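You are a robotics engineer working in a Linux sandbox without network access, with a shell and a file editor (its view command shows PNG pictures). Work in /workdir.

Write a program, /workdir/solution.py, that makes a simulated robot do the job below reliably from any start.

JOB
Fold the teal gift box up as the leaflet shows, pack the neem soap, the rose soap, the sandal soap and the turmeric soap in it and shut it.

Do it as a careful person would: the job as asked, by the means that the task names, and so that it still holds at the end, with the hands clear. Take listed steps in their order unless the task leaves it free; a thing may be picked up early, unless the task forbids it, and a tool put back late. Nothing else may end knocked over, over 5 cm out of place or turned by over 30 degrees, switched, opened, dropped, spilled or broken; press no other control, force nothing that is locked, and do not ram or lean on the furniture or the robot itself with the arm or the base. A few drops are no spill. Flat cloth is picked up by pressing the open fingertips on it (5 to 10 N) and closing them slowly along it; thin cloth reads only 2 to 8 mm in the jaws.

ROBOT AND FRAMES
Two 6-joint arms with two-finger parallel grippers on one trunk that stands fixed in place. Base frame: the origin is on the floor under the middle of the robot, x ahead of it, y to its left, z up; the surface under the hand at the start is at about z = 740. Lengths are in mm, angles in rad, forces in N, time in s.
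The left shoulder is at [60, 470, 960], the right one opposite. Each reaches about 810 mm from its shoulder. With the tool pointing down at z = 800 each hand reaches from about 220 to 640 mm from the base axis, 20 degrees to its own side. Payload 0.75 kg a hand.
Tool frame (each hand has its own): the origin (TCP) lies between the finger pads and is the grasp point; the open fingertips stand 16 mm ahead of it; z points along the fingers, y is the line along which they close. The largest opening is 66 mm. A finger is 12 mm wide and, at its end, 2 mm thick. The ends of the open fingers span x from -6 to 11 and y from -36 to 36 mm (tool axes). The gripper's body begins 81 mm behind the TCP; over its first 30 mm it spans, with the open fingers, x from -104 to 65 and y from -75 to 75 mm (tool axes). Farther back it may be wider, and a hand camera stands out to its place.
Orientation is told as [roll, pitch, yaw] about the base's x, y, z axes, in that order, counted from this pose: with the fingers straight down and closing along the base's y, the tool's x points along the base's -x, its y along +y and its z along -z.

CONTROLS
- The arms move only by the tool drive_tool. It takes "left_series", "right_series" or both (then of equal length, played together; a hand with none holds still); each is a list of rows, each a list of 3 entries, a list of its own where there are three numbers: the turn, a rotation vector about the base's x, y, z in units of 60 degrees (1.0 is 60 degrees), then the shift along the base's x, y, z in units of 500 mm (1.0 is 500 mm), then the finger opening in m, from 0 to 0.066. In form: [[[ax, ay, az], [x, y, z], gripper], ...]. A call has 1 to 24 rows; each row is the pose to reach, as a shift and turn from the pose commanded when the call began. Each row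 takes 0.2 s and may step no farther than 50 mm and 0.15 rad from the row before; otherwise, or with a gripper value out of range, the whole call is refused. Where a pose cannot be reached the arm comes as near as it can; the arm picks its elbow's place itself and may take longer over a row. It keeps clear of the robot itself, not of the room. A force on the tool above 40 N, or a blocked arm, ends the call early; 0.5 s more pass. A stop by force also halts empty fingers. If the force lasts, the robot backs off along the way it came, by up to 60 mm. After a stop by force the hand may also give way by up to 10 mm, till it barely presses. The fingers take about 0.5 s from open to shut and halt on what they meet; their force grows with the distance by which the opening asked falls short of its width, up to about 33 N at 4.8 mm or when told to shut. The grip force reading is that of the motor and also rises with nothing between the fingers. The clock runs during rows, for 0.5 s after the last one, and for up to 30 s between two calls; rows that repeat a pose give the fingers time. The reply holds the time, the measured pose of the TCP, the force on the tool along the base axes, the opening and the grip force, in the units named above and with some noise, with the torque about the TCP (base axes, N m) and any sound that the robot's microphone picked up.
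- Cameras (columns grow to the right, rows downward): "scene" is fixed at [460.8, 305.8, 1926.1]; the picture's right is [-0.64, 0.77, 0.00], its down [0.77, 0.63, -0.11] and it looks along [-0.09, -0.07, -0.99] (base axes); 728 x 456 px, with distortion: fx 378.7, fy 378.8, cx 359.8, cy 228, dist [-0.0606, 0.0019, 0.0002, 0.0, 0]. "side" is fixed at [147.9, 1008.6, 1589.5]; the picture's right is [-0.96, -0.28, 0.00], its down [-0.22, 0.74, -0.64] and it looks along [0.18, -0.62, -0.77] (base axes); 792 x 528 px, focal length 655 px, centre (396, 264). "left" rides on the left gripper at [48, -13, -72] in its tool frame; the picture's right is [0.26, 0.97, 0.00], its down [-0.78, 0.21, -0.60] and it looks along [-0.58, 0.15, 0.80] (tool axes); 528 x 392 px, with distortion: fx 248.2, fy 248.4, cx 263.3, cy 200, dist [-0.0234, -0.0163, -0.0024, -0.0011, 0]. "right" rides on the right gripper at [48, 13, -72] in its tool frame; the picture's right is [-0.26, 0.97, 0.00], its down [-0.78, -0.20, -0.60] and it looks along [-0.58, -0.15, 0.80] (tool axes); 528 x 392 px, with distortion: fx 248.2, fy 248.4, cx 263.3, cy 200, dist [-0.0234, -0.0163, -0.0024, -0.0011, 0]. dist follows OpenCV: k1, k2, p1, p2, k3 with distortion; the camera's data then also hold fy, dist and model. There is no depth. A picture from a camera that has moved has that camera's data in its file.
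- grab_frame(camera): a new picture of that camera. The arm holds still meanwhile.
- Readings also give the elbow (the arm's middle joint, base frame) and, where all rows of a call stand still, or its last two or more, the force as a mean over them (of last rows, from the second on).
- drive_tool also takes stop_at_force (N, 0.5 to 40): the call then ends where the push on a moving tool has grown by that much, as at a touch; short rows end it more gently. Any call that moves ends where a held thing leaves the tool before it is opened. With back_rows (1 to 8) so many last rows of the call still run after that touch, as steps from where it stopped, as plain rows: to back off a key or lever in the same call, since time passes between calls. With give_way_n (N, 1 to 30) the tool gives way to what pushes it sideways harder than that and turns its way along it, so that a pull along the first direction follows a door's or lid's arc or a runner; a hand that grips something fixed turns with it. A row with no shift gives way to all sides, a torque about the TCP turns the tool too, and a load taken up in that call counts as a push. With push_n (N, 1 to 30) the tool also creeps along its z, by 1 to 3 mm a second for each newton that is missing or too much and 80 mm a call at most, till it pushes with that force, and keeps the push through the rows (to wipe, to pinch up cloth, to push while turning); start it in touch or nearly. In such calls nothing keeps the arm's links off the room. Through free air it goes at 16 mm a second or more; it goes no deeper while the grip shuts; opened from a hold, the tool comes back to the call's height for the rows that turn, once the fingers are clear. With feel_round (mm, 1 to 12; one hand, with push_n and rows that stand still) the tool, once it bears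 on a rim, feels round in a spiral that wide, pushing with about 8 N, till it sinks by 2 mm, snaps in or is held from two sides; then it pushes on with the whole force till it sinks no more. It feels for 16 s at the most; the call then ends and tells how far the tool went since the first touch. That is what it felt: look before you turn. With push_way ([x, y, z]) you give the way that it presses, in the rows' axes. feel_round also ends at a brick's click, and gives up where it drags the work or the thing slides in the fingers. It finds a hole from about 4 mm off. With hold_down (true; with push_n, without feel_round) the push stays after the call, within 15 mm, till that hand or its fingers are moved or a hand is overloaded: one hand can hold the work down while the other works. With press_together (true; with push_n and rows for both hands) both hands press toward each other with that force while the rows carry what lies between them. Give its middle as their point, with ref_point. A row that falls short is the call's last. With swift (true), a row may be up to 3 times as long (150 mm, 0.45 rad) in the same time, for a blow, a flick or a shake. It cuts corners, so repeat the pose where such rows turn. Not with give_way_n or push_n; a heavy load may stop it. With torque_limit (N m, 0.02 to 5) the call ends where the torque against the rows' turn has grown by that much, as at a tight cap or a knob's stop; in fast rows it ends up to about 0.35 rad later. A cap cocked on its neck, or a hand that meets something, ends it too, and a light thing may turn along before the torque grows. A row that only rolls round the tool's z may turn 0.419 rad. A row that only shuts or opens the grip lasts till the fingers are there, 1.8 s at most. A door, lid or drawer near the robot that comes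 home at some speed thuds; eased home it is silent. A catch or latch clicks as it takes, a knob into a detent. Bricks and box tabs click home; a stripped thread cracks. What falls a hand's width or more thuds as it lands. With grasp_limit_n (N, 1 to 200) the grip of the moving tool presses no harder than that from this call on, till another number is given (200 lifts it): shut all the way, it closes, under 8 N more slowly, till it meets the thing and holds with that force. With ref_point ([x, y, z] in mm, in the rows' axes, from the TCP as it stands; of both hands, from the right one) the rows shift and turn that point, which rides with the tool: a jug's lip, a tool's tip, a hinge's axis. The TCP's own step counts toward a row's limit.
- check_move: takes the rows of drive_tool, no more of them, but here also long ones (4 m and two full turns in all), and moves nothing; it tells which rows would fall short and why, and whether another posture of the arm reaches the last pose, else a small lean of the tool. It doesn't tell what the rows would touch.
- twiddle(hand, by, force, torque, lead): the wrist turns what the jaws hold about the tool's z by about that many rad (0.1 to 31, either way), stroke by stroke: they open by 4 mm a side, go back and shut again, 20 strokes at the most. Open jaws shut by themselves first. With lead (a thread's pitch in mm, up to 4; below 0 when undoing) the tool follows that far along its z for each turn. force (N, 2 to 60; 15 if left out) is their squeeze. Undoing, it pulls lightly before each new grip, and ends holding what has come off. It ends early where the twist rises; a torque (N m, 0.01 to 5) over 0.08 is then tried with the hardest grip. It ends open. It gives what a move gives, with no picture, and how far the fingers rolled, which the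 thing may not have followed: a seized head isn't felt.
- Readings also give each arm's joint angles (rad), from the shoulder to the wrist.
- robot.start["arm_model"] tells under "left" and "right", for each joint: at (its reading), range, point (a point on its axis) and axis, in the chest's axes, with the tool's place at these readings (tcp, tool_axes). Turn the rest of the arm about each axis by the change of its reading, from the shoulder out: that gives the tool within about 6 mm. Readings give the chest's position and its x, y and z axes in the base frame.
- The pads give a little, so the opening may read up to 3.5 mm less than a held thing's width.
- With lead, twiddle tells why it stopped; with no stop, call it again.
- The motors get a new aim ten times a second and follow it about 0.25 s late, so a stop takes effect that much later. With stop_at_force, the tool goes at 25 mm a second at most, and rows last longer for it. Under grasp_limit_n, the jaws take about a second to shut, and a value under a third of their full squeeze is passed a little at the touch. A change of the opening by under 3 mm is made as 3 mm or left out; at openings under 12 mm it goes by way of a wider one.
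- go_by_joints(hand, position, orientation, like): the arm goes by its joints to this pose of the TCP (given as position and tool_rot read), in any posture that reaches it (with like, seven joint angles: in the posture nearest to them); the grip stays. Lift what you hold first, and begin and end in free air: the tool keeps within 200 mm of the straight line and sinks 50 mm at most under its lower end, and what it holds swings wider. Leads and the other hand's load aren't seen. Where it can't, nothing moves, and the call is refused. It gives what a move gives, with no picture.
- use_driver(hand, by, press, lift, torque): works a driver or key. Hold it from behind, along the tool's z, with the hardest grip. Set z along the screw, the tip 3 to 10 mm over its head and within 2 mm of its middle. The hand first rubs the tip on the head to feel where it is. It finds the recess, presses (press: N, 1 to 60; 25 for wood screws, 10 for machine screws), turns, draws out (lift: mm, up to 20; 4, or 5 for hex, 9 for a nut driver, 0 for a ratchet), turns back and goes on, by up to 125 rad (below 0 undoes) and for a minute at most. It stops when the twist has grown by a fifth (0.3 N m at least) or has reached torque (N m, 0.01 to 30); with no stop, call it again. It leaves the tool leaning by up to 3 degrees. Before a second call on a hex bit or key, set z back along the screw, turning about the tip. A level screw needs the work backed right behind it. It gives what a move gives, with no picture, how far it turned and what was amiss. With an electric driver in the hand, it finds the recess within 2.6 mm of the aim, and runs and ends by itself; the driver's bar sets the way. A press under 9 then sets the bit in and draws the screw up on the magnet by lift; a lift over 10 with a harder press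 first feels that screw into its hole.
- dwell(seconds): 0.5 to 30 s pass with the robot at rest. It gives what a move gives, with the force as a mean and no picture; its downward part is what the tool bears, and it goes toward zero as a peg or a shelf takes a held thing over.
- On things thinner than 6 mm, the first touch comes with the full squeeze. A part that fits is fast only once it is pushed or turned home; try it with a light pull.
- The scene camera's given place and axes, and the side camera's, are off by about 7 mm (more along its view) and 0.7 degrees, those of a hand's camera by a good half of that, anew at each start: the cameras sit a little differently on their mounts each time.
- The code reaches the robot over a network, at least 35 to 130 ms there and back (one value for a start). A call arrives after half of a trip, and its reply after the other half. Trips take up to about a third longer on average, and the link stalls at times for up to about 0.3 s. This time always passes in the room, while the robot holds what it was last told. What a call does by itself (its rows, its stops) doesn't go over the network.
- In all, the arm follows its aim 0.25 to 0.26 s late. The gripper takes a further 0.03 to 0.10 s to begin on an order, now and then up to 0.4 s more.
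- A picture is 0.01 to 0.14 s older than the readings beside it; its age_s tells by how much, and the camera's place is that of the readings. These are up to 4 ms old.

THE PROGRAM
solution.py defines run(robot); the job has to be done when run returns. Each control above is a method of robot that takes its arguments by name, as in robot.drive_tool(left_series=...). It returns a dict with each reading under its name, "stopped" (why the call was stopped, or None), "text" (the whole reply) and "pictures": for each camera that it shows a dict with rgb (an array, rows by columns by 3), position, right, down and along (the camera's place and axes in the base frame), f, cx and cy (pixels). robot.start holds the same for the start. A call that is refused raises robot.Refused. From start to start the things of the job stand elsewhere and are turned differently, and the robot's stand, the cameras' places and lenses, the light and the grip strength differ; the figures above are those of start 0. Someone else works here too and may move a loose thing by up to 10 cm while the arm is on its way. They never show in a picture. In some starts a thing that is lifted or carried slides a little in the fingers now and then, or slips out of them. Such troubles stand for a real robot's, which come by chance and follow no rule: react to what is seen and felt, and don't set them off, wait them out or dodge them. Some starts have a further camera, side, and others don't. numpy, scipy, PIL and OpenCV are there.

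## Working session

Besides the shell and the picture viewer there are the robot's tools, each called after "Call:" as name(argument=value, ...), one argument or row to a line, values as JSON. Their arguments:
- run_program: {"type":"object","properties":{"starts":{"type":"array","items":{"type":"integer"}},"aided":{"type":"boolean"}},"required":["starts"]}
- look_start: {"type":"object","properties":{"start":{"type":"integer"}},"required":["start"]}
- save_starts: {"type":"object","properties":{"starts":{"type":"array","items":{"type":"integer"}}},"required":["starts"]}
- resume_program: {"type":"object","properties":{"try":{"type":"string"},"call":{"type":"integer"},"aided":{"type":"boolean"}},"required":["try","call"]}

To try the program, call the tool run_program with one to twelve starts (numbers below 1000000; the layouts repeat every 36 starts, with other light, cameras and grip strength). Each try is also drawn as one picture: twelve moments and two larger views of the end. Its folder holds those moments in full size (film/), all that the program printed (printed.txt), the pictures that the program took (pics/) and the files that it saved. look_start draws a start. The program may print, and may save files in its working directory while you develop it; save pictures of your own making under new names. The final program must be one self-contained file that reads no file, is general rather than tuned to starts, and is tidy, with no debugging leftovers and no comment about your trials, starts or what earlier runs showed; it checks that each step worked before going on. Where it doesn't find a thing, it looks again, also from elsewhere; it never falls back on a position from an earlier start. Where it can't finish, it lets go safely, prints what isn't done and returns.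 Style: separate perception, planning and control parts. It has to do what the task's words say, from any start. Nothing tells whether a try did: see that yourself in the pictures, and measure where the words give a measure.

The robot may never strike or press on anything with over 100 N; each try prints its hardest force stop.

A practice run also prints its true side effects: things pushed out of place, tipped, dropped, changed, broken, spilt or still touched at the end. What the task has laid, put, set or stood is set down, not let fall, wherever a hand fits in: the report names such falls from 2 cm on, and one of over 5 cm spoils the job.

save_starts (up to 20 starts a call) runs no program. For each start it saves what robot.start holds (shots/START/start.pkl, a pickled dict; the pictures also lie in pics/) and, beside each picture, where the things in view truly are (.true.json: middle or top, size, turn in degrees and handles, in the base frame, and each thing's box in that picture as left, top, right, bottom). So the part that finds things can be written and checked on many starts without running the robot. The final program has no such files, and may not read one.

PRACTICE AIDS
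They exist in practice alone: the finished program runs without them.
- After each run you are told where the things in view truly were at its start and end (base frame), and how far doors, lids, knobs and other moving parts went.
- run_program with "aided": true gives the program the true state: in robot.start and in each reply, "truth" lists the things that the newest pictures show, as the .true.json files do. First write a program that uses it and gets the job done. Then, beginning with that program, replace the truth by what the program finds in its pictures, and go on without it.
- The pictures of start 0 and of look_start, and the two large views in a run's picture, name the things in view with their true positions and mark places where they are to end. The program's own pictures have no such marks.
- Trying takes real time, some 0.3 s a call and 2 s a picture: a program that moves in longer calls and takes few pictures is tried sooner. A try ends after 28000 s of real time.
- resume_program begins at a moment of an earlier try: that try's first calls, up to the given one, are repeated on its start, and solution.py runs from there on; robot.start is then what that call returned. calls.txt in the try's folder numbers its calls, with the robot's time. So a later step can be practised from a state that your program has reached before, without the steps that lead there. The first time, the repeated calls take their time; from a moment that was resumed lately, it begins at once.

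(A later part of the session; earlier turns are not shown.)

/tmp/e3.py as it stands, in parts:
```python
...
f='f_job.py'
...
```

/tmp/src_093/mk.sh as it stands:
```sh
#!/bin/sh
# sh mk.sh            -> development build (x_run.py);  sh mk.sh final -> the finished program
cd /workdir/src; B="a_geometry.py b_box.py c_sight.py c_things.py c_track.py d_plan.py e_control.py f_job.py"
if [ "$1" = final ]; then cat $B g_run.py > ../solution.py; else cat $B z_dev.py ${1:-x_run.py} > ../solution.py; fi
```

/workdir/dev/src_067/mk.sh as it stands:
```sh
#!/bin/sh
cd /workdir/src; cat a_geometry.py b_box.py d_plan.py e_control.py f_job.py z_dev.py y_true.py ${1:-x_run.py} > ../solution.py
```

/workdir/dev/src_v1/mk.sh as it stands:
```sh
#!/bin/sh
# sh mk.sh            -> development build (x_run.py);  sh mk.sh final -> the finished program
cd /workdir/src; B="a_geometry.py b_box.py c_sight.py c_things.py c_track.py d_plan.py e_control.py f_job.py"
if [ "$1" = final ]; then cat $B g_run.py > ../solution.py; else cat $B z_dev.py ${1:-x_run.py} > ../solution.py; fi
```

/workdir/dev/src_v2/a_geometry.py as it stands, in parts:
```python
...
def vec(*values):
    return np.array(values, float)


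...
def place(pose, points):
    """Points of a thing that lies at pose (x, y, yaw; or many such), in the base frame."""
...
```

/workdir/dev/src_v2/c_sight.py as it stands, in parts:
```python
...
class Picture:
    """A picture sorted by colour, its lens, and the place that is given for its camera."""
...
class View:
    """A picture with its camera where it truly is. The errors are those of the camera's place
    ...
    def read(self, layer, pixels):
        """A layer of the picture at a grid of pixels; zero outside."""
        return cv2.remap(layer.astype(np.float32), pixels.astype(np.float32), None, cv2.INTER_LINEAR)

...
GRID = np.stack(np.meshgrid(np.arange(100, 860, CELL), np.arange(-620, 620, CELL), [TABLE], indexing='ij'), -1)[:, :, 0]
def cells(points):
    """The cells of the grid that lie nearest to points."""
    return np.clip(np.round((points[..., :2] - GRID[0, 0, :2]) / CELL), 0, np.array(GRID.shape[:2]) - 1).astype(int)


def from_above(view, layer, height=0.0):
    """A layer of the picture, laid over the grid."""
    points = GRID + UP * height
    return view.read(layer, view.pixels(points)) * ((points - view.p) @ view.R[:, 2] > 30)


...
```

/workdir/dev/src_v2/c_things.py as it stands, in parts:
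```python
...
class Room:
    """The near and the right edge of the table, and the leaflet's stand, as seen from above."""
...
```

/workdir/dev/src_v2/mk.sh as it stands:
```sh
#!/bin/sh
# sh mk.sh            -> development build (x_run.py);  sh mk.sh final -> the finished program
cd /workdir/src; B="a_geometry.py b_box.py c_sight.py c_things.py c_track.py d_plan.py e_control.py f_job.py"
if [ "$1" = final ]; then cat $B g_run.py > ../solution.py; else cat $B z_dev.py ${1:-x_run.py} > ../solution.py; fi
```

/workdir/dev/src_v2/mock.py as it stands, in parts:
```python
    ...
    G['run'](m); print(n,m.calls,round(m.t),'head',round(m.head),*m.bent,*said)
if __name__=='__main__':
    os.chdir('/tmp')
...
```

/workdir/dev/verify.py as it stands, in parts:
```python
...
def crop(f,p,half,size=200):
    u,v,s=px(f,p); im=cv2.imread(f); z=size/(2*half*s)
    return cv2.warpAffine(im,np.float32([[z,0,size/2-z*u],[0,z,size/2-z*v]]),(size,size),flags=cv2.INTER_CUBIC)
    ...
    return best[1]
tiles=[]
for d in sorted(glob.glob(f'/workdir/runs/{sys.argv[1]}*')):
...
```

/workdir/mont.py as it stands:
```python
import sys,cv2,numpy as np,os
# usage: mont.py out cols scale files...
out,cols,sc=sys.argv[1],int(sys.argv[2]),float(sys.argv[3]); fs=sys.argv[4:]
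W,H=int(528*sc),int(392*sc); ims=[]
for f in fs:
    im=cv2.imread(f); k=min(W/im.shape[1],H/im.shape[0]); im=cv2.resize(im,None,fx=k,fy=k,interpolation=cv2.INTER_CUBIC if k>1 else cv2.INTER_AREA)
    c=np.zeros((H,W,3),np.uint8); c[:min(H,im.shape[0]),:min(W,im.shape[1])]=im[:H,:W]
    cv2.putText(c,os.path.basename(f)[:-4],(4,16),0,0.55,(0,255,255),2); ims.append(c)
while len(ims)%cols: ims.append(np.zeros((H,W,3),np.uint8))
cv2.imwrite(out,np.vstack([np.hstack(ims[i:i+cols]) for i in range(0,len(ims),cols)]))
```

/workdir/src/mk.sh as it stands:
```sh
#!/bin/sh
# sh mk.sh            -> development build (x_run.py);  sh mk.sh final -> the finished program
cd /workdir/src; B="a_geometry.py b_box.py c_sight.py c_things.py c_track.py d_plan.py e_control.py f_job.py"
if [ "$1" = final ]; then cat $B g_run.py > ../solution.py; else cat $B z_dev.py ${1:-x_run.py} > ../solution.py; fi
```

```bash
cd /workdir
python3 mont.py /tmp/m.png 2 1 $(for s in 1033 1034 1041 1043; do ls runs/110_start$s/pics/*scene.png | sort -V | tail -1; done); cat src/c_things.py | sed -n 1,109p
```

```text
# ---- The tray, the soaps and the room

def find_tray(views):
    """The pose of the tray, which is less red than the table and has a bright rim; and how well it shows."""
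    rim = along_outline(rectangle(*TRAY[:2] - 5), 14)
    outward = np.sign(rim) * (np.abs(rim) > TRAY / 2 - 3) * (1, 1, 0)
    rim, outward = (points[np.abs(outward).sum(1) == 1] for points in (rim, outward))

    def score(poses):
        total = 0
        for view in views:
            def at(layer, out, height):
                return view.read(layer, view.pixels(place(poses, rim + outward * out + UP * height)))

            picture = view.picture
            plain = at(picture.is_plain, 10, 0) * at(picture.is_plain, -10, TRAY_FLOOR)
            step = at(picture.tint[..., 0], 10, 0) - at(picture.tint[..., 0], -10, TRAY_FLOOR)
            total += (np.clip(step / 0.015, -1, 1) * plain).mean(1)
        return total / len(views)

    poses = block(np.arange(290, 740, 14), np.arange(-500, 60, 14), np.arange(0, 180, 10))
    for spacing in (4, 1.5, 0):
        scores = np.concatenate([score(part) for part in np.array_split(poses, len(poses) // 5000 + 1)])
        poses = poses[np.argmax(scores)] + block(*[np.arange(-3, 4)] * 3) * spacing * vec(1, 1, 0.6)
    return poses[0], scores.max()


# In the order of packing: each soap's hue, as a direction in the plane of tints, and the breadth of that.
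SOAP_HUES = {'neem soap': (145, 25), 'rose soap': (-52, 33), 'sandal soap': (37, 23), 'turmeric soap': (89, 25)}
LABEL, SOAP_SEEN = 43.0, 0.33
WORK_PLACE = vec(480, -80, 0), vec(590, 960)   # pose and size of the area where soaps are looked for


def soap_colour(picture, name):
    hue, breadth = SOAP_HUES[name]
    red, yellow = np.moveaxis(picture.tint, -1, 0)
    near = np.abs(np.degrees(np.arctan2(yellow, red)) - hue) < breadth
    return np.clip((np.hypot(red, yellow) - 0.04) / 0.05, 0, 1) * near * (picture.light > 25)


def find_soap(views, name, floor):
    """The pose of a soap that lies so high over the table, and how clearly (0 to 1) each view shows it."""
    colours = [soap_colour(view.picture, name) for view in views]
    evidence, ones = [colour - 0.35 for colour in colours], [np.ones_like(colour) for colour in colours]
    solid, surround = (np.r_[rectangle(*SOAP[:2] + rim, floor), rectangle(*SOAP[:2] + rim, floor + SOAP[2])] for rim in (0, 30))
    label = rectangle(LABEL, SOAP[1], floor + SOAP[2])

    def between(pose, outer, inner, layers):
        return vec(*(view.sum_over(layer, place(pose, outer)) - view.sum_over(layer, place(pose, inner))
                     for view, layer in zip(views, layers)))

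    def score(pose):
        return between(pose, solid, label, evidence).sum()

    def clearness(pose):
        ends, around = (between(pose, *part, colours) / (between(pose, *part, ones) + 5)
                        for part in ((solid, label), (surround, solid)))
        return ends - around

    def best_of(starts):
        return max((climb(score, start, np.diag([8.0, 8, 8]), 4) for start in starts), key=lambda result: result[1])[0]

    def soap_near(middle):
        tries = [np.r_[middle + turn(UP, yaw)[:2, 0] * along, yaw] for yaw in range(0, 180, 15) for along in (-25, 0, 25)]
        pose = best_of(sorted(tries, key=score)[-4:])
        lengthwise = turn(UP, pose[2]) @ X * (SOAP[0] + LABEL) / 2   # one coloured end may have been taken for the other
        return best_of([pose, pose + lengthwise, pose - lengthwise])

    above = sum(from_above(view, colour, floor + SOAP[2]) for view, colour in zip(views, colours))
    above = cv2.GaussianBlur(above, (0, 0), 30 / CELL) * (outside(GRID, *WORK_PLACE) < 0)
    poses = []
    while len(poses) < 4 and not any(np.sort(clearness(pose))[-2:].mean() > 0.5 for pose in poses):
        middle = GRID[np.unravel_index(np.argmax(above), above.shape)]
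        poses.append(soap_near(middle[:2]))
        above *= np.linalg.norm(GRID - middle, axis=2) > 80
    pose = max(poses, key=lambda pose: clearness(pose).sum())
    return pose, clearness(pose)


class Room:
    """The near and the right edge of the table, and the leaflet's stand, as seen from above."""

    def __init__(self, view):
        picture, xs, ys = view.picture, GRID[:, 0, 0], GRID[0, :, 1]
        seen = from_above(view, np.ones_like(picture.light)) > 0.99
        yellow = from_above(view, np.where(picture.is_teal, 30, picture.yellow.clip(0, 60)))

        def edge(places, strip, axis, before):
            profile = (yellow * seen * strip).sum(axis) / ((seen * strip).sum(axis) + 1e-3)
            enough = (seen * strip).sum(axis) > 8
            rise = (profile[3:] - profile[:-3]) * enough[:-3] * (places[3:] < before)
            return places[np.argmax(rise) + 2] if rise.max() > 0.2 * np.median(profile[enough]) else places[enough][0]

        self.near = edge(xs, (ys > -250) & (ys < 500), 1, 330)
        self.right = edge(ys, ((xs > 260) & (xs < 620))[:, None], 0, -150)
        paper = (from_above(view, picture.is_white) > 0.5) & (xs > 340)[:, None] & (ys > 200)
        paper = cv2.morphologyEx(np.uint8(paper), cv2.MORPH_OPEN, np.ones((3, 3)))
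        free = np.ones(seen.shape, np.uint8)
        for patch in patches(paper, 3000)[:1]:
            cv2.fillConvexPoly(free, cv2.convexHull(np.int32(cells(patch)[:, ::-1])), 0)
        self.from_stand = cv2.distanceTransform(free, cv2.DIST_L2, 5).clip(0, 100) * CELL

    def off_stand(self, points):
        return self.from_stand[tuple(np.moveaxis(cells(points), -1, 0))]

    def on_table(self, points):
        return np.minimum(points[..., 0] - self.near, points[..., 1] - self.right)
```

View /tmp/m.png

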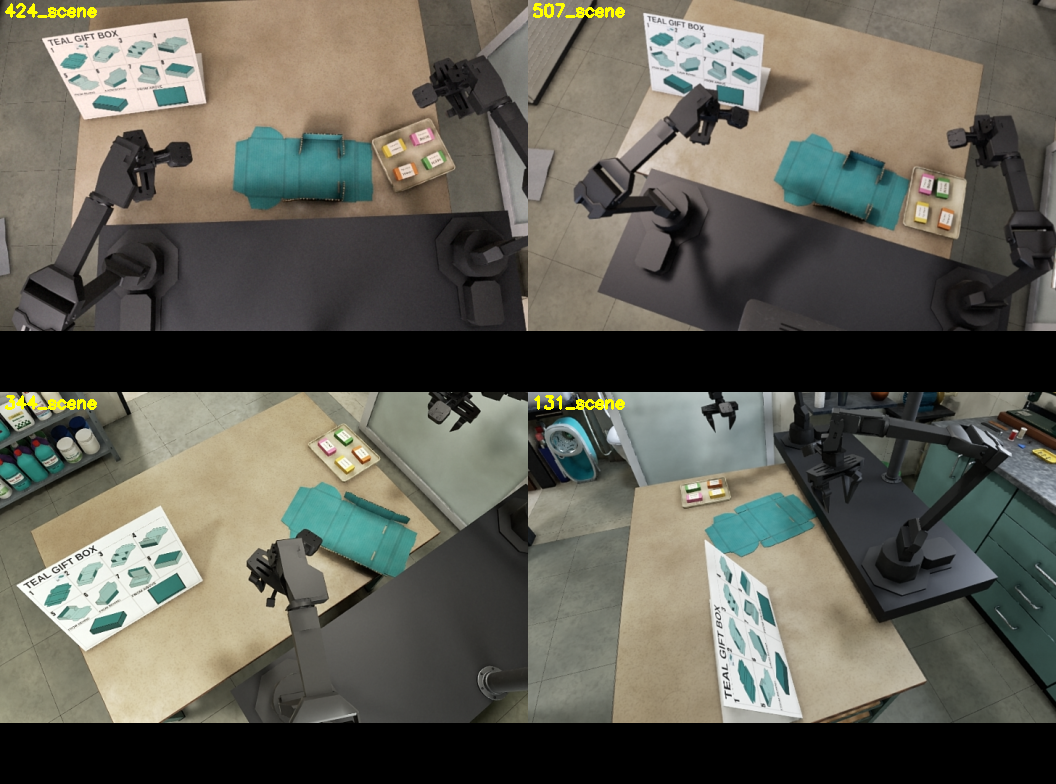

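```bash
cd /workdir; sed -n 1,105p src/c_sight.py; sed -n 1,60p src/c_track.py; cat dev/recs.py; ls runs/110_start1043/pics | head -30 | tr '\n' ' '; ls shots | wc -l; cat runs/110_start1043/pics/000_scene.json
```

```text
# ======================================================================================
# Perception: the model of the box is fitted to the outline of the teal in pictures
# ======================================================================================

def shade(darkness):
    """Teal is sorted into the shades 2 (as lying card) to 6 (as standing card); 1 is the table, 0 all else."""
    return 2 + np.round(4 * np.clip(darkness, 0, 1))


# How well what is seen (columns) agrees with the shade that the model expects there (rows).
AGREEMENT = np.zeros((16, 16), np.int8)
AGREEMENT[2:7, 1], AGREEMENT[2:7, 2:7] = -7, 7 - np.abs(np.arange(5) - np.arange(5)[:, None])


class Picture:
    """A picture sorted by colour, its lens, and the place that is given for its camera."""

    def __init__(self, camera, data, mount=None):
        self.camera, self.mount = camera, mount
        self.p = vec(*data['position'])
        self.R = Rotation.from_matrix(np.array([data['right'], data['down'], data['along']]).T).as_matrix()
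        self.focal, self.middle = vec(data['f'], data.get('fy', data['f'])), vec(data['cx'], data['cy'])
        self.distortion = data.get('dist', np.zeros(5))
        if mount:
            tool = self.R @ mount[1].T
            self.joints = inverse(camera, self.p - tool @ mount[0], tool)
        self.rgb = data['rgb'].astype(np.float32)
        self.teal = self.rgb @ np.float32([-1, 0.5, 0.5])
        self.light, smooth = self.rgb.mean(2), cv2.GaussianBlur(self.rgb, (0, 0), 0.6)
        self.is_teal = self.teal / (3 * self.light + 30) > 0.09
        self.yellow = smooth @ np.float32([0.7, 0.3, -1])
        warmth = self.yellow / (smooth.sum(2) + 30)
        beige = (self.light > 100) & (warmth > 0.03)
        warmth, light = warmth - np.median(np.r_[warmth[beige], 0.08]), self.light / np.median(np.r_[self.light[beige], 160])
        self.is_table = ((warmth > -0.034) & (light > 0.62)) | ((warmth > -0.012) & (light > 0.42))
        self.is_white = ((warmth < -0.034) & (light > 0.8) | (warmth < -0.018) & (light > 1.2)) & (warmth > -0.13)
        tint = -np.diff(smooth) / (smooth.sum(2, keepdims=True) + 30)   # red over green, green over blue
        self.tint = tint - np.median(np.r_[tint[beige], [[0.04, 0.05]]], 0)
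        self.is_plain = self.is_table & (np.linalg.norm(self.tint, axis=2) < 0.06)
        lit = np.percentile(np.r_[self.light[self.is_teal], 1], 85)
        self.kind = np.uint8(np.where(self.is_teal, shade((0.8 - self.light / lit) / 0.35), self.is_table))


class View:
    """A picture with its camera where it truly is. The errors are those of the camera's place
    (mm and mrad along its axes) and, for a hand's camera, the flaws of its arm."""

    def __init__(self, picture, errors):
        self.picture, p, R = picture, picture.p, picture.R
        if picture.mount:
            tcp, tool = Flaws(picture.camera, errors[6:]).forward(picture.joints)
            p, R = tcp + tool @ picture.mount[0], tool @ picture.mount[1]
        self.p, self.R = p + R @ errors[:3], R @ cv2.Rodrigues(errors[3:6] / 1000)[0]

    def pixels(self, points):
        local = (points - self.p) @ self.R
        x, y = np.moveaxis(local[..., :2] / np.maximum(local[..., 2:], 5), -1, 0)
        k1, k2, p1, p2, k3 = self.picture.distortion
        r2 = np.minimum(x * x + y * y, 2.6)   # beyond the picture's corners the lens model is void
        gain, xy = 1 + r2 * (k1 + r2 * (k2 + r2 * k3)), np.clip(x * y, -1.3, 1.3)
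        bent = np.stack([x * gain + 2 * p1 * xy + p2 * (r2 + 2 * np.minimum(x * x, r2)),
                         y * gain + 2 * p2 * xy + p1 * (r2 + 2 * np.minimum(y * y, r2))], -1)
        return np.clip(bent * self.picture.focal + self.picture.middle, -3000, 3000)

    def read(self, layer, pixels):
        """A layer of the picture at a grid of pixels; zero outside."""
        return cv2.remap(layer.astype(np.float32), pixels.astype(np.float32), None, cv2.INTER_LINEAR)

    def paint(self, polygons, values):
        """A picture of convex polygons (or the hulls of solids), the higher over the lower."""
        canvas = np.zeros(self.picture.light.shape, np.uint8)
        ends = np.cumsum([len(polygon) for polygon in polygons])[:-1]
        corners = np.split(np.int32(self.pixels(np.concatenate(polygons)) * 8), ends)
        for i in np.argsort([polygon[:, 2].sum() / len(polygon) for polygon in polygons]):
            cv2.fillConvexPoly(canvas, cv2.convexHull(corners[i]), int(values[i]), shift=3)
        return canvas

    def sum_over(self, layer, solid):
        mask = self.paint([solid], [1])
        return cv2.mean(layer, mask)[0] * cv2.countNonZero(mask)


def climb(score, start, steps, halvings):
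    """Goes uphill along the given steps, which are halved where none of them gains."""
    best, here = score(start), start
    for scale in 0.5 ** np.arange(halvings + 1):
        for _ in range(12):
            before = best
            for step in np.r_[steps, -steps] * scale:
                value = score(here + step)
                if value > best:
                    best, here = value, here + step
            if best == before:
                break
    return here, best


# All unknowns stand in one vector: the pose of the box, its angles, and the errors of the cameras.
POSE, ANGLES = slice(0, 3), slice(3, 17)
ERRORS = {'scene': slice(17, 23), 'left': slice(23, 40), 'right': slice(40, 57)}
UNKNOWNS = np.eye(57)
ANGLE = {name: 3 + i for i, name in enumerate(CREASES)}



# ---- Keeping track

CAMERAS = ('scene', 'left', 'right')
CAMERA_SPREAD = np.r_[8, 8, 8, 10, 10, 10, [4, 4, 4, 5, 5, 5, 15, 8, 8, 50, 50, 50, 3, 3, 3, 4, 4] * 2]
AIMING_STEPS = np.concatenate([UNKNOWNS[ERRORS['scene']][3:] * 8] + [UNKNOWNS[ERRORS[side]][9:12] * 40 for side in SHOULDER])
SWEEPS = {name: np.arange(-50 if name.endswith('ear') else 0, 111, 10) for name in CREASES}   # where creases are looked for


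class Box:
    def __init__(self):
        self.pose, self.angles = vec(350, 150, 0), dict.fromkeys(CREASES, 0.0)

    def height(self):
        return footprint(self.angles)[:, 2].max()

    def middle(self):
        edges = footprint(self.angles)
        return place(self.pose, (edges.min(0) + edges.max(0)) / 2)


def tool_axes(readings, side):
    return Rotation.from_euler('xyz', readings[side + '_tool_rot']).as_matrix() @ FINGERS_DOWN


def merit(fit):
    return fit.agreeing - fit.contradicted


def is_sound(fit):
    return fit.agreeing > 40 and fit.contradicted < 0.5 * fit.agreeing


class Eyes:
    """Takes the pictures, and keeps what they tell of the box and of the cameras' errors."""

    def __init__(self, robot):
        self.robot, self.box, self.errors, self.mounts = robot, Box(), np.zeros(len(CAMERA_SPREAD)), {}
        self.worked = set()   # the creases that may no longer be flat
        for side in SHOULDER:
            camera, tool = Picture(side, robot.start['pictures'][side]), tool_axes(robot.start, side)
            self.mounts[side] = tool.T @ (camera.p - robot.start[side + '_position']), tool.T @ camera.R

    def shoot(self, *cameras):
        return [Picture(camera, self.robot.grab_frame(camera=camera)['pictures'][camera], self.mounts.get(camera))
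                for camera in cameras]

    def unknowns(self, angles=()):
        return np.r_[self.box.pose, list({**self.box.angles, **dict(angles)}.values()), self.errors]

    def views(self, pictures):
        return views_of(pictures, self.unknowns())

    def flaws(self, side):
        return Flaws(side, self.unknowns()[ERRORS[side]][6:])

    def adopt(self, fit):
        """Takes a fit over if it agrees with the pictures."""
        if is_sound(fit):
exec(open('/workdir/dev/p0.py').read())
from PIL import Image
import functools,os
@functools.lru_cache(None)
def files(run):
    grabs=[int(l.split()[0]) for l in open(f'/workdir/runs/{run}/calls.txt') if 'grab_frame' in l]
    fs=sorted([f for f in glob.glob(f'/workdir/runs/{run}/pics/*.png') if '/000_' not in f],key=lambda f:int(os.path.basename(f).split('_')[0]))
    return dict(zip(grabs[::-1],fs[::-1])) if len(fs)<len(grabs) and not os.environ.get('FRONT') else dict(zip(grabs,fs))
def load_pic(run,n,cam,mounts):
    f=files(run)[n]; assert cam in f,(f,cam,n); d=json.load(open(f[:-4]+'.json')); d['rgb']=np.array(Image.open(f).convert('RGB'))
    p=Picture(cam,d,mounts.get(cam)); p.n=n; p.file=f; return p
def records(run): return pickle.load(open(f'/workdir/runs/{run}/records.pkl','rb'))
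000_left.json 000_left.png 000_right.json 000_right.png 000_scene.json 000_scene.png 000_side.json 000_side.png 005_scene.json 005_scene.png 006_left.json 006_left.png 007_right.json 007_right.png 011_right.json 011_right.png 015_right.json 015_right.png 018_right.json 018_right.png 022_scene.json 022_scene.png 023_left.json 023_left.png 024_right.json 024_right.png 037_scene.json 037_scene.png 038_left.json 038_left.png 36
{"position": [561.5, 939.4, 1532.2], "right": [-0.9575, 0.2883, 0.0], "down": [0.2126, 0.7061, -0.6754], "along": [-0.1947, -0.6467, -0.7374], "f": 392.8, "cx": 359.8, "cy": 228.0, "fy": 392.9, "dist": [-0.0606, 0.0019, 0.0002, 0.0, 0], "model": "radial", "age_s": 0.114}
```

```bash
cd /workdir; sed -n 60,110p src/c_track.py; grep -n "^CELL\|^GRID\|def from_above\|def patches\|def cells" -A7 src/c_sight.py | head -50
cat > dev/rooms.py <<'E'
exec(open('/workdir/dev/p0.py').read())
from PIL import Image
import os
def load(f):
    d=json.load(open(f[:-4]+'.json')); d['rgb']=np.array(Image.open(f).convert('RGB')); return Picture('scene',d)
def room_file(run):
    fs=sorted(glob.glob(run+'/pics/*.png'),key=lambda f:int(os.path.basename(f).split('_')[0])); fs=[f for f in fs if '/000_' not in f]
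    k=[i for i in range(3,len(fs)) if 'scene' in fs[i] and all('right' in g for g in fs[i-3:i])]
    return fs[k[0]] if k else None
def tile(v,room,name):
    im=np.dstack([from_above(v,v.picture.rgb[...,c]) for c in(2,1,0)]).astype(np.uint8)
    w=from_above(v,v.picture.is_white)>0.5; im[w]=im[w]*0.5+(127,0,0)
    cs,_=cv2.findContours(np.uint8(room.from_stand==0),cv2.RETR_LIST,cv2.CHAIN_APPROX_NONE); cv2.drawContours(im,cs,-1,(0,0,255),1)
    i,j=cells(vec(room.near,room.right,0)); im[i]=(0,255,255); im[:,j]=(0,255,255)
    im=np.ascontiguousarray(im[::-1,::-1]); im=cv2.resize(im,(390,int(390*im.shape[0]/im.shape[1]))); cv2.putText(im,name,(3,14),0,0.5,(0,255,0),2); return im
def sheet(T,cols,out='/tmp/m.png'):
    T=T+[np.zeros_like(T[0])]*(-len(T)%cols); cv2.imwrite(out,np.vstack([np.hstack(T[i:i+cols]) for i in range(0,len(T),cols)]))
if __name__=='__main__':
    T=[]
    for run in sorted(sum([glob.glob(f'/workdir/runs/{a}*') for a in sys.argv[1:]],[])):
        v=View(load(room_file(run)),np.zeros(6)); r=Room(v); g=GRID[r.from_stand==0]
        print(run[-13:],r.near,r.right,'stand x',g[:,0].min(),'y',g[:,1].min(),g[:,1].max()) if len(g) else print(run,'none'); T.append(tile(v,r,run[-4:]))
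    sheet(T,4)
E
python3 dev/rooms.py 110_
```

```text
        if is_sound(fit):
            self.box.pose, self.box.angles = fit.x[POSE].copy(), dict(zip(CREASES, fit.x[ANGLES]))
            self.errors = fit.x[ANGLES.stop:]
        return is_sound(fit)

    def calibrate(self, pictures, search=False):
        """Finds the flat blank and, from its outline, how far the cameras and the joints' readings are off."""
        def refine(x):
            x = climb(lambda x: likeness(views_of(pictures, x), x), x, np.r_[POSE_STEPS / 2, AIMING_STEPS], 2)[0]
            spread = np.r_[50, 50, 10, np.zeros(len(CREASES)), CAMERA_SPREAD]
            return fit_edges(pictures, x, x * (np.arange(len(x)) < ANGLES.stop), spread, (16, 12, 8, 5, 3, 2, 2))

        starts = search_table(self.views(pictures), self.unknowns()) if search else [self.unknowns()]
        return self.adopt(max(map(refine, starts), key=merit))

    def locate(self, pictures, guesses):
        """Finds the box, whose angles are likely to be as before but for one of the guesses."""
        views = self.views(pictures)
        loose = [name for name in CREASES if any(name in guess for guess in guesses)]
        steps = np.r_[POSE_STEPS / 4, UNKNOWNS[[ANGLE[name] for name in loose]] * 8]
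        freedom = np.array([name in loose for name in CREASES])
        self.worked |= set(loose)

        def score(expected, x):
            change = np.abs(x - expected)[ANGLES]
            return likeness(views, x) - np.where(freedom, 0.8 * change, np.minimum(6 * change, 120 + 0.5 * change)).sum()

        def on_edges(x, expected):
            free = freedom | (np.abs(x - expected)[ANGLES] > 0)
            return fit_edges(pictures, x, x, np.r_[20, 20, 5, 2 + 4 * free, 0 * self.errors], (5, 3, 2, 2))

        def refine(starts):
            """The likeliest shape; or one of the guesses as it stands, where that agrees much better with the edges."""
            rough = [climb(partial(score, x), x, POSE_STEPS / 2, 2)[0] for x in starts]
            expected, (x, _) = max(((x, climb(partial(score, x), x, steps * 2, 2)) for x in rough), key=lambda pair: pair[1][1])
            for name in sorted(filter(self.worked.__contains__, SWEEPS), key=lambda name: name not in loose):
                x = max([x, *(x + UNKNOWNS[ANGLE[name]] * (angle - x[ANGLE[name]]) for angle in SWEEPS[name])],
                        key=partial(score, expected))
            changed = np.abs(x - expected)[ANGLES] > 0
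            x = climb(partial(score, expected), x, np.r_[POSE_STEPS / 8, UNKNOWNS[ANGLES][changed | freedom] * 5], 1)[0]
            likeliest = on_edges(x, expected)
            return max([likeliest, *(on_edges(x, x) for x in rough)], key=lambda fit: merit(fit) + 25 * (fit is likeliest))

        starts = [self.unknowns(guess) for guess in guesses]
        return self.adopt(refine(starts)) or self.adopt(refine([x for start in starts for x in search_table(views, start)]))

    def box_is_in_place(self, pictures):
        x = self.unknowns()
        score = partial(likeness, self.views(pictures))
        best, value = climb(score, x, POSE_STEPS / 2, 2)
        return np.abs((best - x)[POSE] / (9, 9, 4)).max() < 1 or value < score(x) + 60
238:CELL = 4.0
239:GRID = np.stack(np.meshgrid(np.arange(100, 860, CELL), np.arange(-620, 620, CELL), [TABLE], indexing='ij'), -1)[:, :, 0]
240-
241-
242:def cells(points):
243-    """The cells of the grid that lie nearest to points."""
244-    return np.clip(np.round((points[..., :2] - GRID[0, 0, :2]) / CELL), 0, np.array(GRID.shape[:2]) - 1).astype(int)
245-
246-
247:def from_above(view, layer, height=0.0):
248-    """A layer of the picture, laid over the grid."""
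249-    points = GRID + UP * height
250-    return view.read(layer, view.pixels(points)) * ((points - view.p) @ view.R[:, 2] > 30)
251-
252-
253:def patches(mask, least_area):
254-    """The grid points of each patch of a map, the largest first."""
255-    _, labels, stats, _ = cv2.connectedComponentsWithStats(np.uint8(mask))
256-    areas = stats[1:, cv2.CC_STAT_AREA] * CELL ** 2
257-    return [GRID[labels == i + 1] for i in np.argsort(-areas) if areas[i] >= least_area]
258-
259-
260-POSE_STEPS = UNKNOWNS[POSE] * vec(24, 24, 6)[:, None]
110_start1032 180.0 -428.0 stand x 480.0 y 348.0 616.0
110_start1033 188.0 -488.0 stand x 552.0 y 296.0 616.0
110_start1034 204.0 -424.0 stand x 508.0 y 360.0 616.0
110_start1035 172.0 -396.0 stand x 476.0 y 392.0 616.0
110_start1036 172.0 -432.0 stand x 484.0 y 352.0 616.0
110_start1037 168.0 -360.0 stand x 496.0 y 416.0 616.0
110_start1038 180.0 -444.0 stand x 524.0 y 344.0 616.0
110_start1039 172.0 -372.0 stand x 428.0 y 424.0 616.0
110_start1040 188.0 -380.0 stand x 412.0 y 440.0 616.0
110_start1041 220.0 -316.0 stand x 536.0 y 472.0 616.0
110_start1042 176.0 -432.0 stand x 460.0 y 348.0 616.0
110_start1043 164.0 -428.0 stand x 468.0 y 204.0 616.0
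```

View /tmp/m.png

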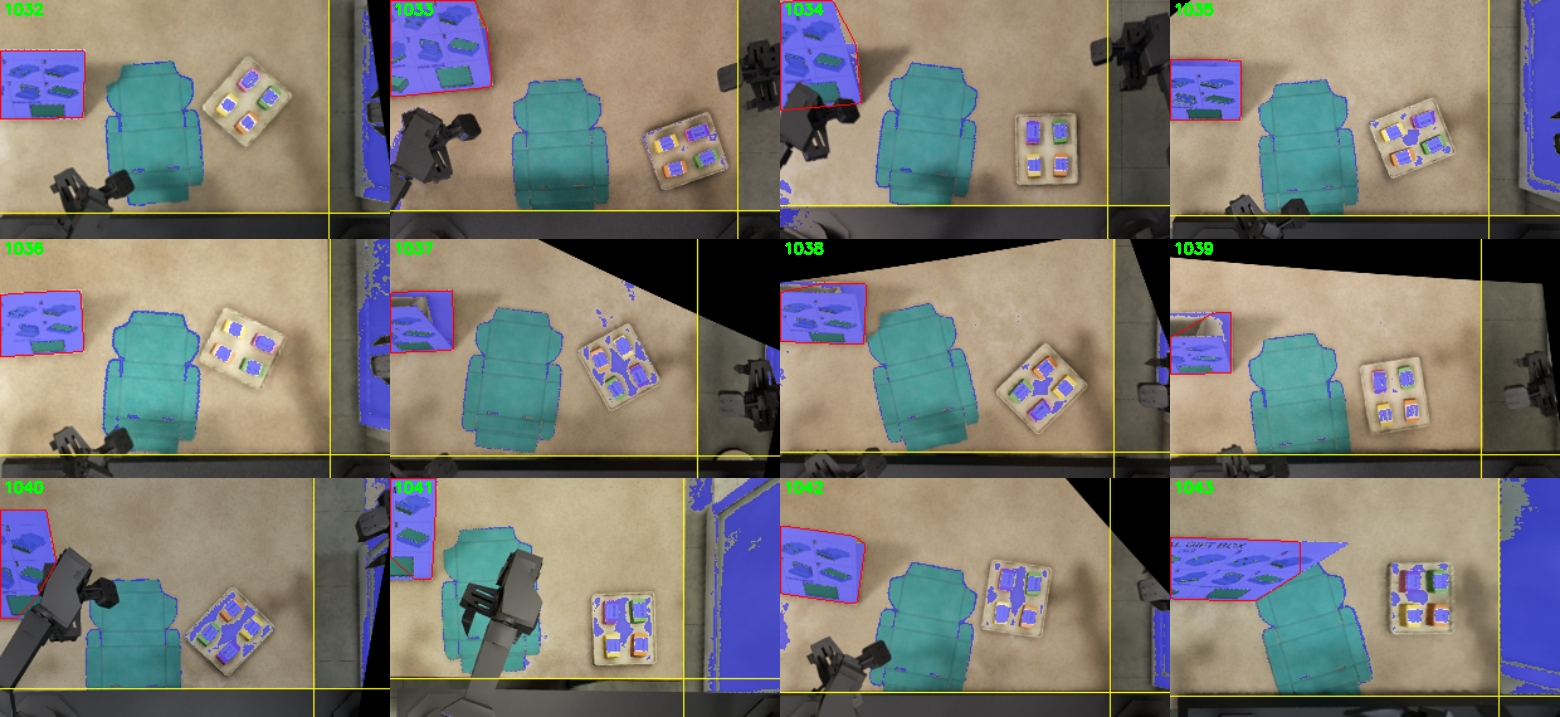

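```bash
cd /workdir
python3 - <<'E'
import sys; sys.argv=['x','none']
src=open('dev/verify.py').read().split("tiles=[]")[0]; exec(src)
T=[]
for run,n in(('1033',14),('1034',14),('1041',7)):
    fs=sorted(glob.glob(f'/workdir/runs/110_start{run}/pics/*.png'),key=lambda f:int(os.path.basename(f).split('_')[0])); sc=[f for f in fs if 'scene' in f]
    print(run,[os.path.basename(f)[:3] for f in sc])
    for f in sc[-n:]:
        t=crop(f,(350,-30,760),230,228); cv2.putText(t,run+' '+os.path.basename(f)[:3],(3,16),0,0.55,(0,255,255),2); T.append(t)
cv2.imwrite('/tmp/m.png',np.vstack([np.hstack(T[i:i+7]) for i in range(0,len(T),7)]))
E
```

```text
1033 ['000', '005', '022', '036', '090', '095', '107', '111', '124', '128', '139', '143', '152', '157', '168', '173', '186', '190', '202', '206', '218', '222', '231', '235', '240', '249', '253', '263', '268', '273', '282', '285', '293', '297', '302', '310', '314', '319', '328', '332', '337', '346', '350', '355', '364', '369', '374', '383', '388', '394', '403', '408', '414', '424']
1034 ['000', '005', '022', '032', '045', '050', '061', '113', '117', '130', '134', '145', '149', '159', '163', '175', '179', '190', '194', '201', '206', '217', '222', '233', '238', '249', '254', '264', '268', '280', '284', '296', '300', '308', '312', '317', '326', '330', '340', '344', '349', '357', '362', '367', '376', '380', '389', '393', '399', '408', '412', '418', '427', '431', '437', '446', '451', '457', '466', '471', '477', '486', '491', '497', '507']
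1041 ['000', '005', '023', '036', '041', '052', '056', '060', '064', '067', '118', '122', '135', '139', '149', '153', '164', '168', '180', '184', '190', '194', '206', '210', '218', '222', '234', '238', '248', '252', '262', '266', '279', '283', '295', '299', '304', '308', '314', '318', '324', '328', '334', '338', '344']
```

View /tmp/m.png

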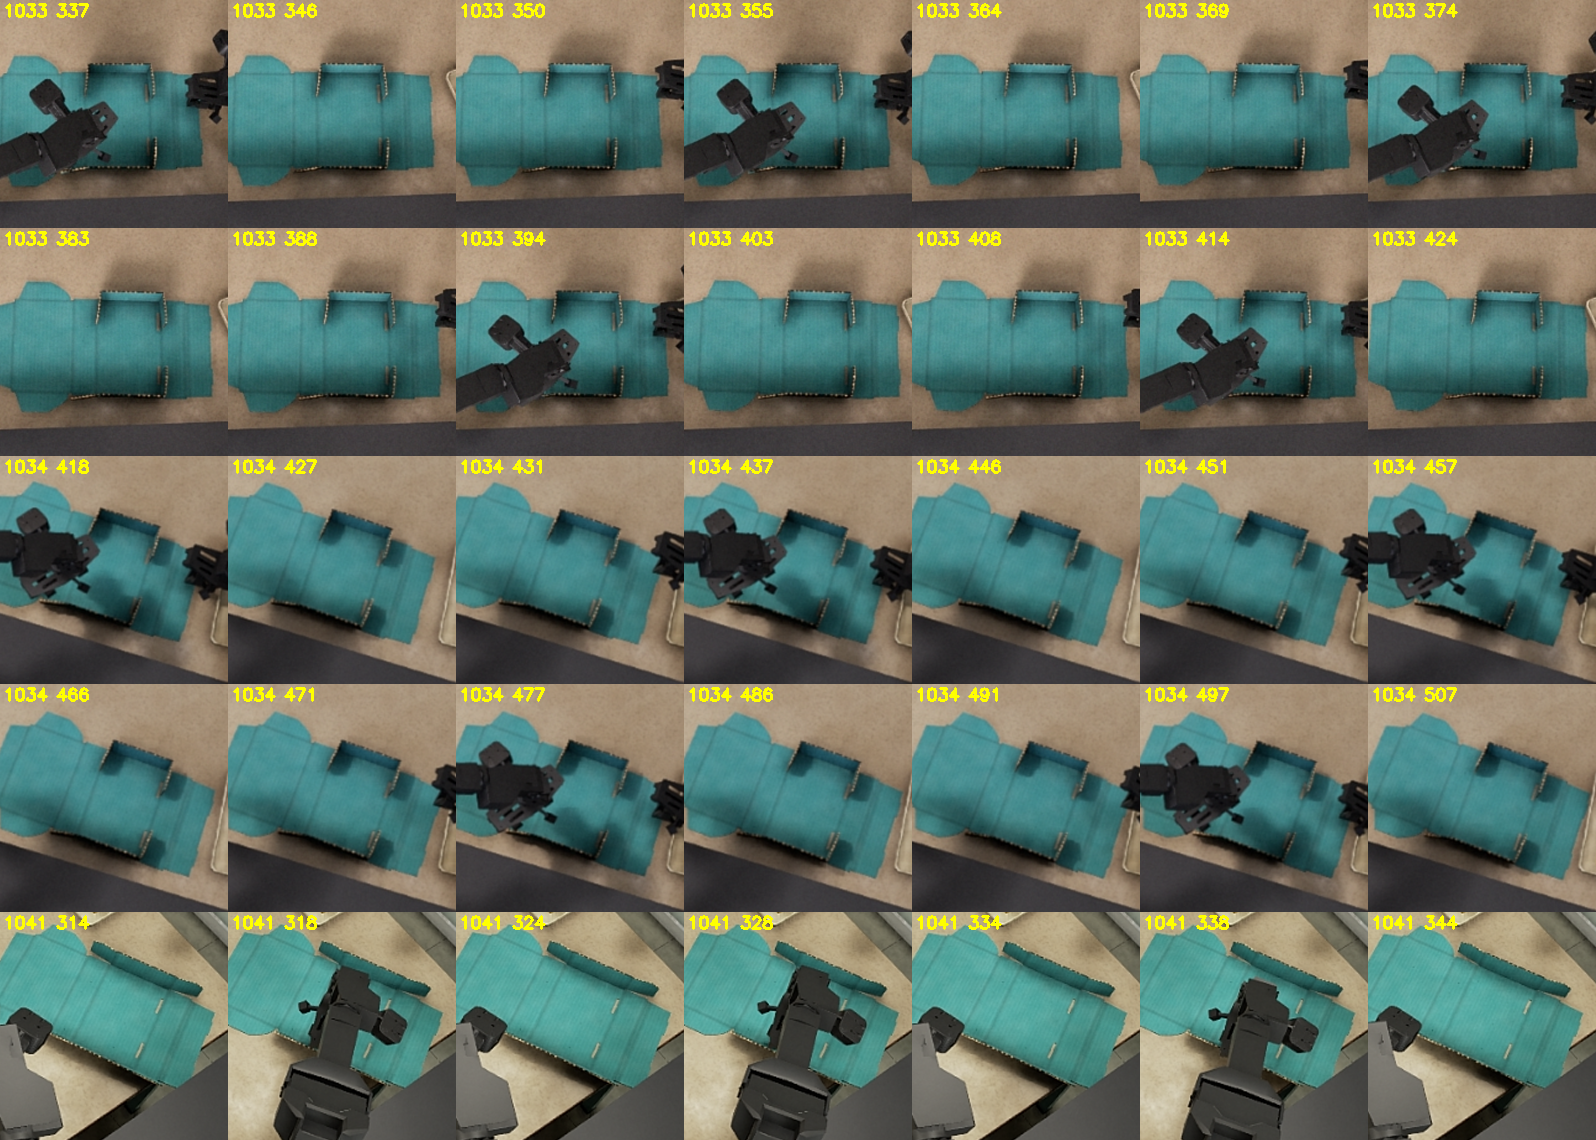

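```bash
cd /workdir; for r in 1041 1033; do echo $r; tail -n 46 runs/110_start$r/calls.txt | awk '{printf "%s:%s%s ",$1,$2,substr($4,1,1)}'; echo; done; grep -n "def likeness" -A14 src/c_sight.py; grep -n "def views_of" -A4 src/c_sight.py; grep -c MOVED runs/10[356]_start*/log.txt runs/09[356]_start*/log.txt | grep -v ":0"; grep -h MOVED runs/10[356]_start*/log.txt runs/09[356]_start*/log.txt
```

```text
1041
273:557.5d 274:559.2d 275:562.8d 276:562.9g 277:563.0g 278:563.1g 279:571.2d 280:571.2g 281:572.3d 282:573.1d 283:575.1d 284:577.2d 285:581.1d 286:581.2g 287:581.3g 288:581.4g 289:589.9d 290:589.9g 291:591.0d 292:591.8d 293:593.7d 294:595.6d 295:599.4d 296:599.4g 297:599.6g 298:599.7g 299:607.3d 300:607.4g 301:608.5d 302:609.2d 303:612.2d 304:614.2d 305:618.0d 306:618.0g 307:618.1g 308:618.2g 309:626.6d 310:626.6g 311:627.7d 312:628.5d 313:630.5d 314:632.6d 315:638.0d 316:638.0g 317:638.2g 318:638.3g 
1033
353:729.4d 354:734.6d 355:734.6g 356:734.8g 357:734.9g 358:741.1d 359:741.9d 360:741.9g 361:743.2d 362:744.0d 363:745.3d 364:750.8d 365:751.5d 366:751.6g 367:752.7d 368:753.4d 369:756.0d 370:758.0d 371:763.4d 372:764.5d 373:766.5d 374:771.9d 375:772.0g 376:772.1g 377:772.2g 378:778.3d 379:779.4d 380:779.5g 381:780.8d 382:781.5d 383:782.9d 384:788.3d 385:789.1d 386:789.1g 387:790.2d 388:791.0d 389:793.8d 390:795.7d 391:801.1d 392:802.3d 393:804.4d 394:809.8d 395:811.1d 396:811.2g 397:811.3g 398:811.4g 
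146:    def likeness(self, view):
147-        """The pixels of teal that the panels cover in their own shade, less those of the table."""
148-        upward = np.sign(((view.p - self.t) * self.R[:, :, 2]).sum(1)) * self.R[:, 2, 2]
149-        expected = view.paint(self.polygons, 16 * shade((0.6 - upward) / 0.55))
150-        return cv2.sumElems(cv2.LUT(expected + view.picture.kind, AGREEMENT.ravel()))[0] / 7
151-
152-    def rim(self, which, face):
153-        """Rim points on the upper (1) or lower (-1) face of the card."""
154-        panels = RIM_PANEL[which]
155-        return np.einsum('nij,nj->ni', self.R[panels], RIM_POINT[which] + np.outer(face * CARD / 2, UP)) + self.t[panels]
156-
157-    def first_hit(self, eye, points):
158-        """At what share of the way from the eye to each point the line of sight meets a panel."""
159-        origin, rays = np.einsum('pji,pj->pi', self.R, eye - self.t)[:, None], (points - eye) @ self.R
160-        share = (CARD / 2 - origin[..., 2]) / np.where(np.abs(rays[..., 2]) < 1e-6, 1e-6, rays[..., 2])
--
206:def likeness(views, x):
207-    return sum(map(Shape(x).likeness, views))
208-
209-
210-Fit = namedtuple('Fit', 'x doubt agreeing contradicted')
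211-
212-
213-def fit_edges(pictures, x, expected, spread, reaches):
214-    """Moves the unknowns, each within its spread of what is expected, till the model lies on the edges."""
215-    free = np.flatnonzero(spread)
216-
217-    def misses(x):
218-        shape = Shape(x)
219-        return np.concatenate([((view.pixels(shape.rim(m.rim, m.face)) - m.target) * m.normal).sum(1)
220-                               for view, m in zip(views_of(pictures, x), matches)])
202:def views_of(pictures, x):
203-    return [View(picture, x[ERRORS[picture.camera]]) for picture in pictures]
204-
205-
206-def likeness(views, x):
runs/093_start11/log.txt:2
   hover 673 MOVED [-52.  35.  20.]
   hover 683 MOVED [-1. -4.  0.]
```

```bash
cd /workdir/src; printf 'def run(robot):\n    steps(begin(robot), 0, 3)\n' > x_ear3.py; sh mk.sh x_ear3.py
```

```text
(no output)
```

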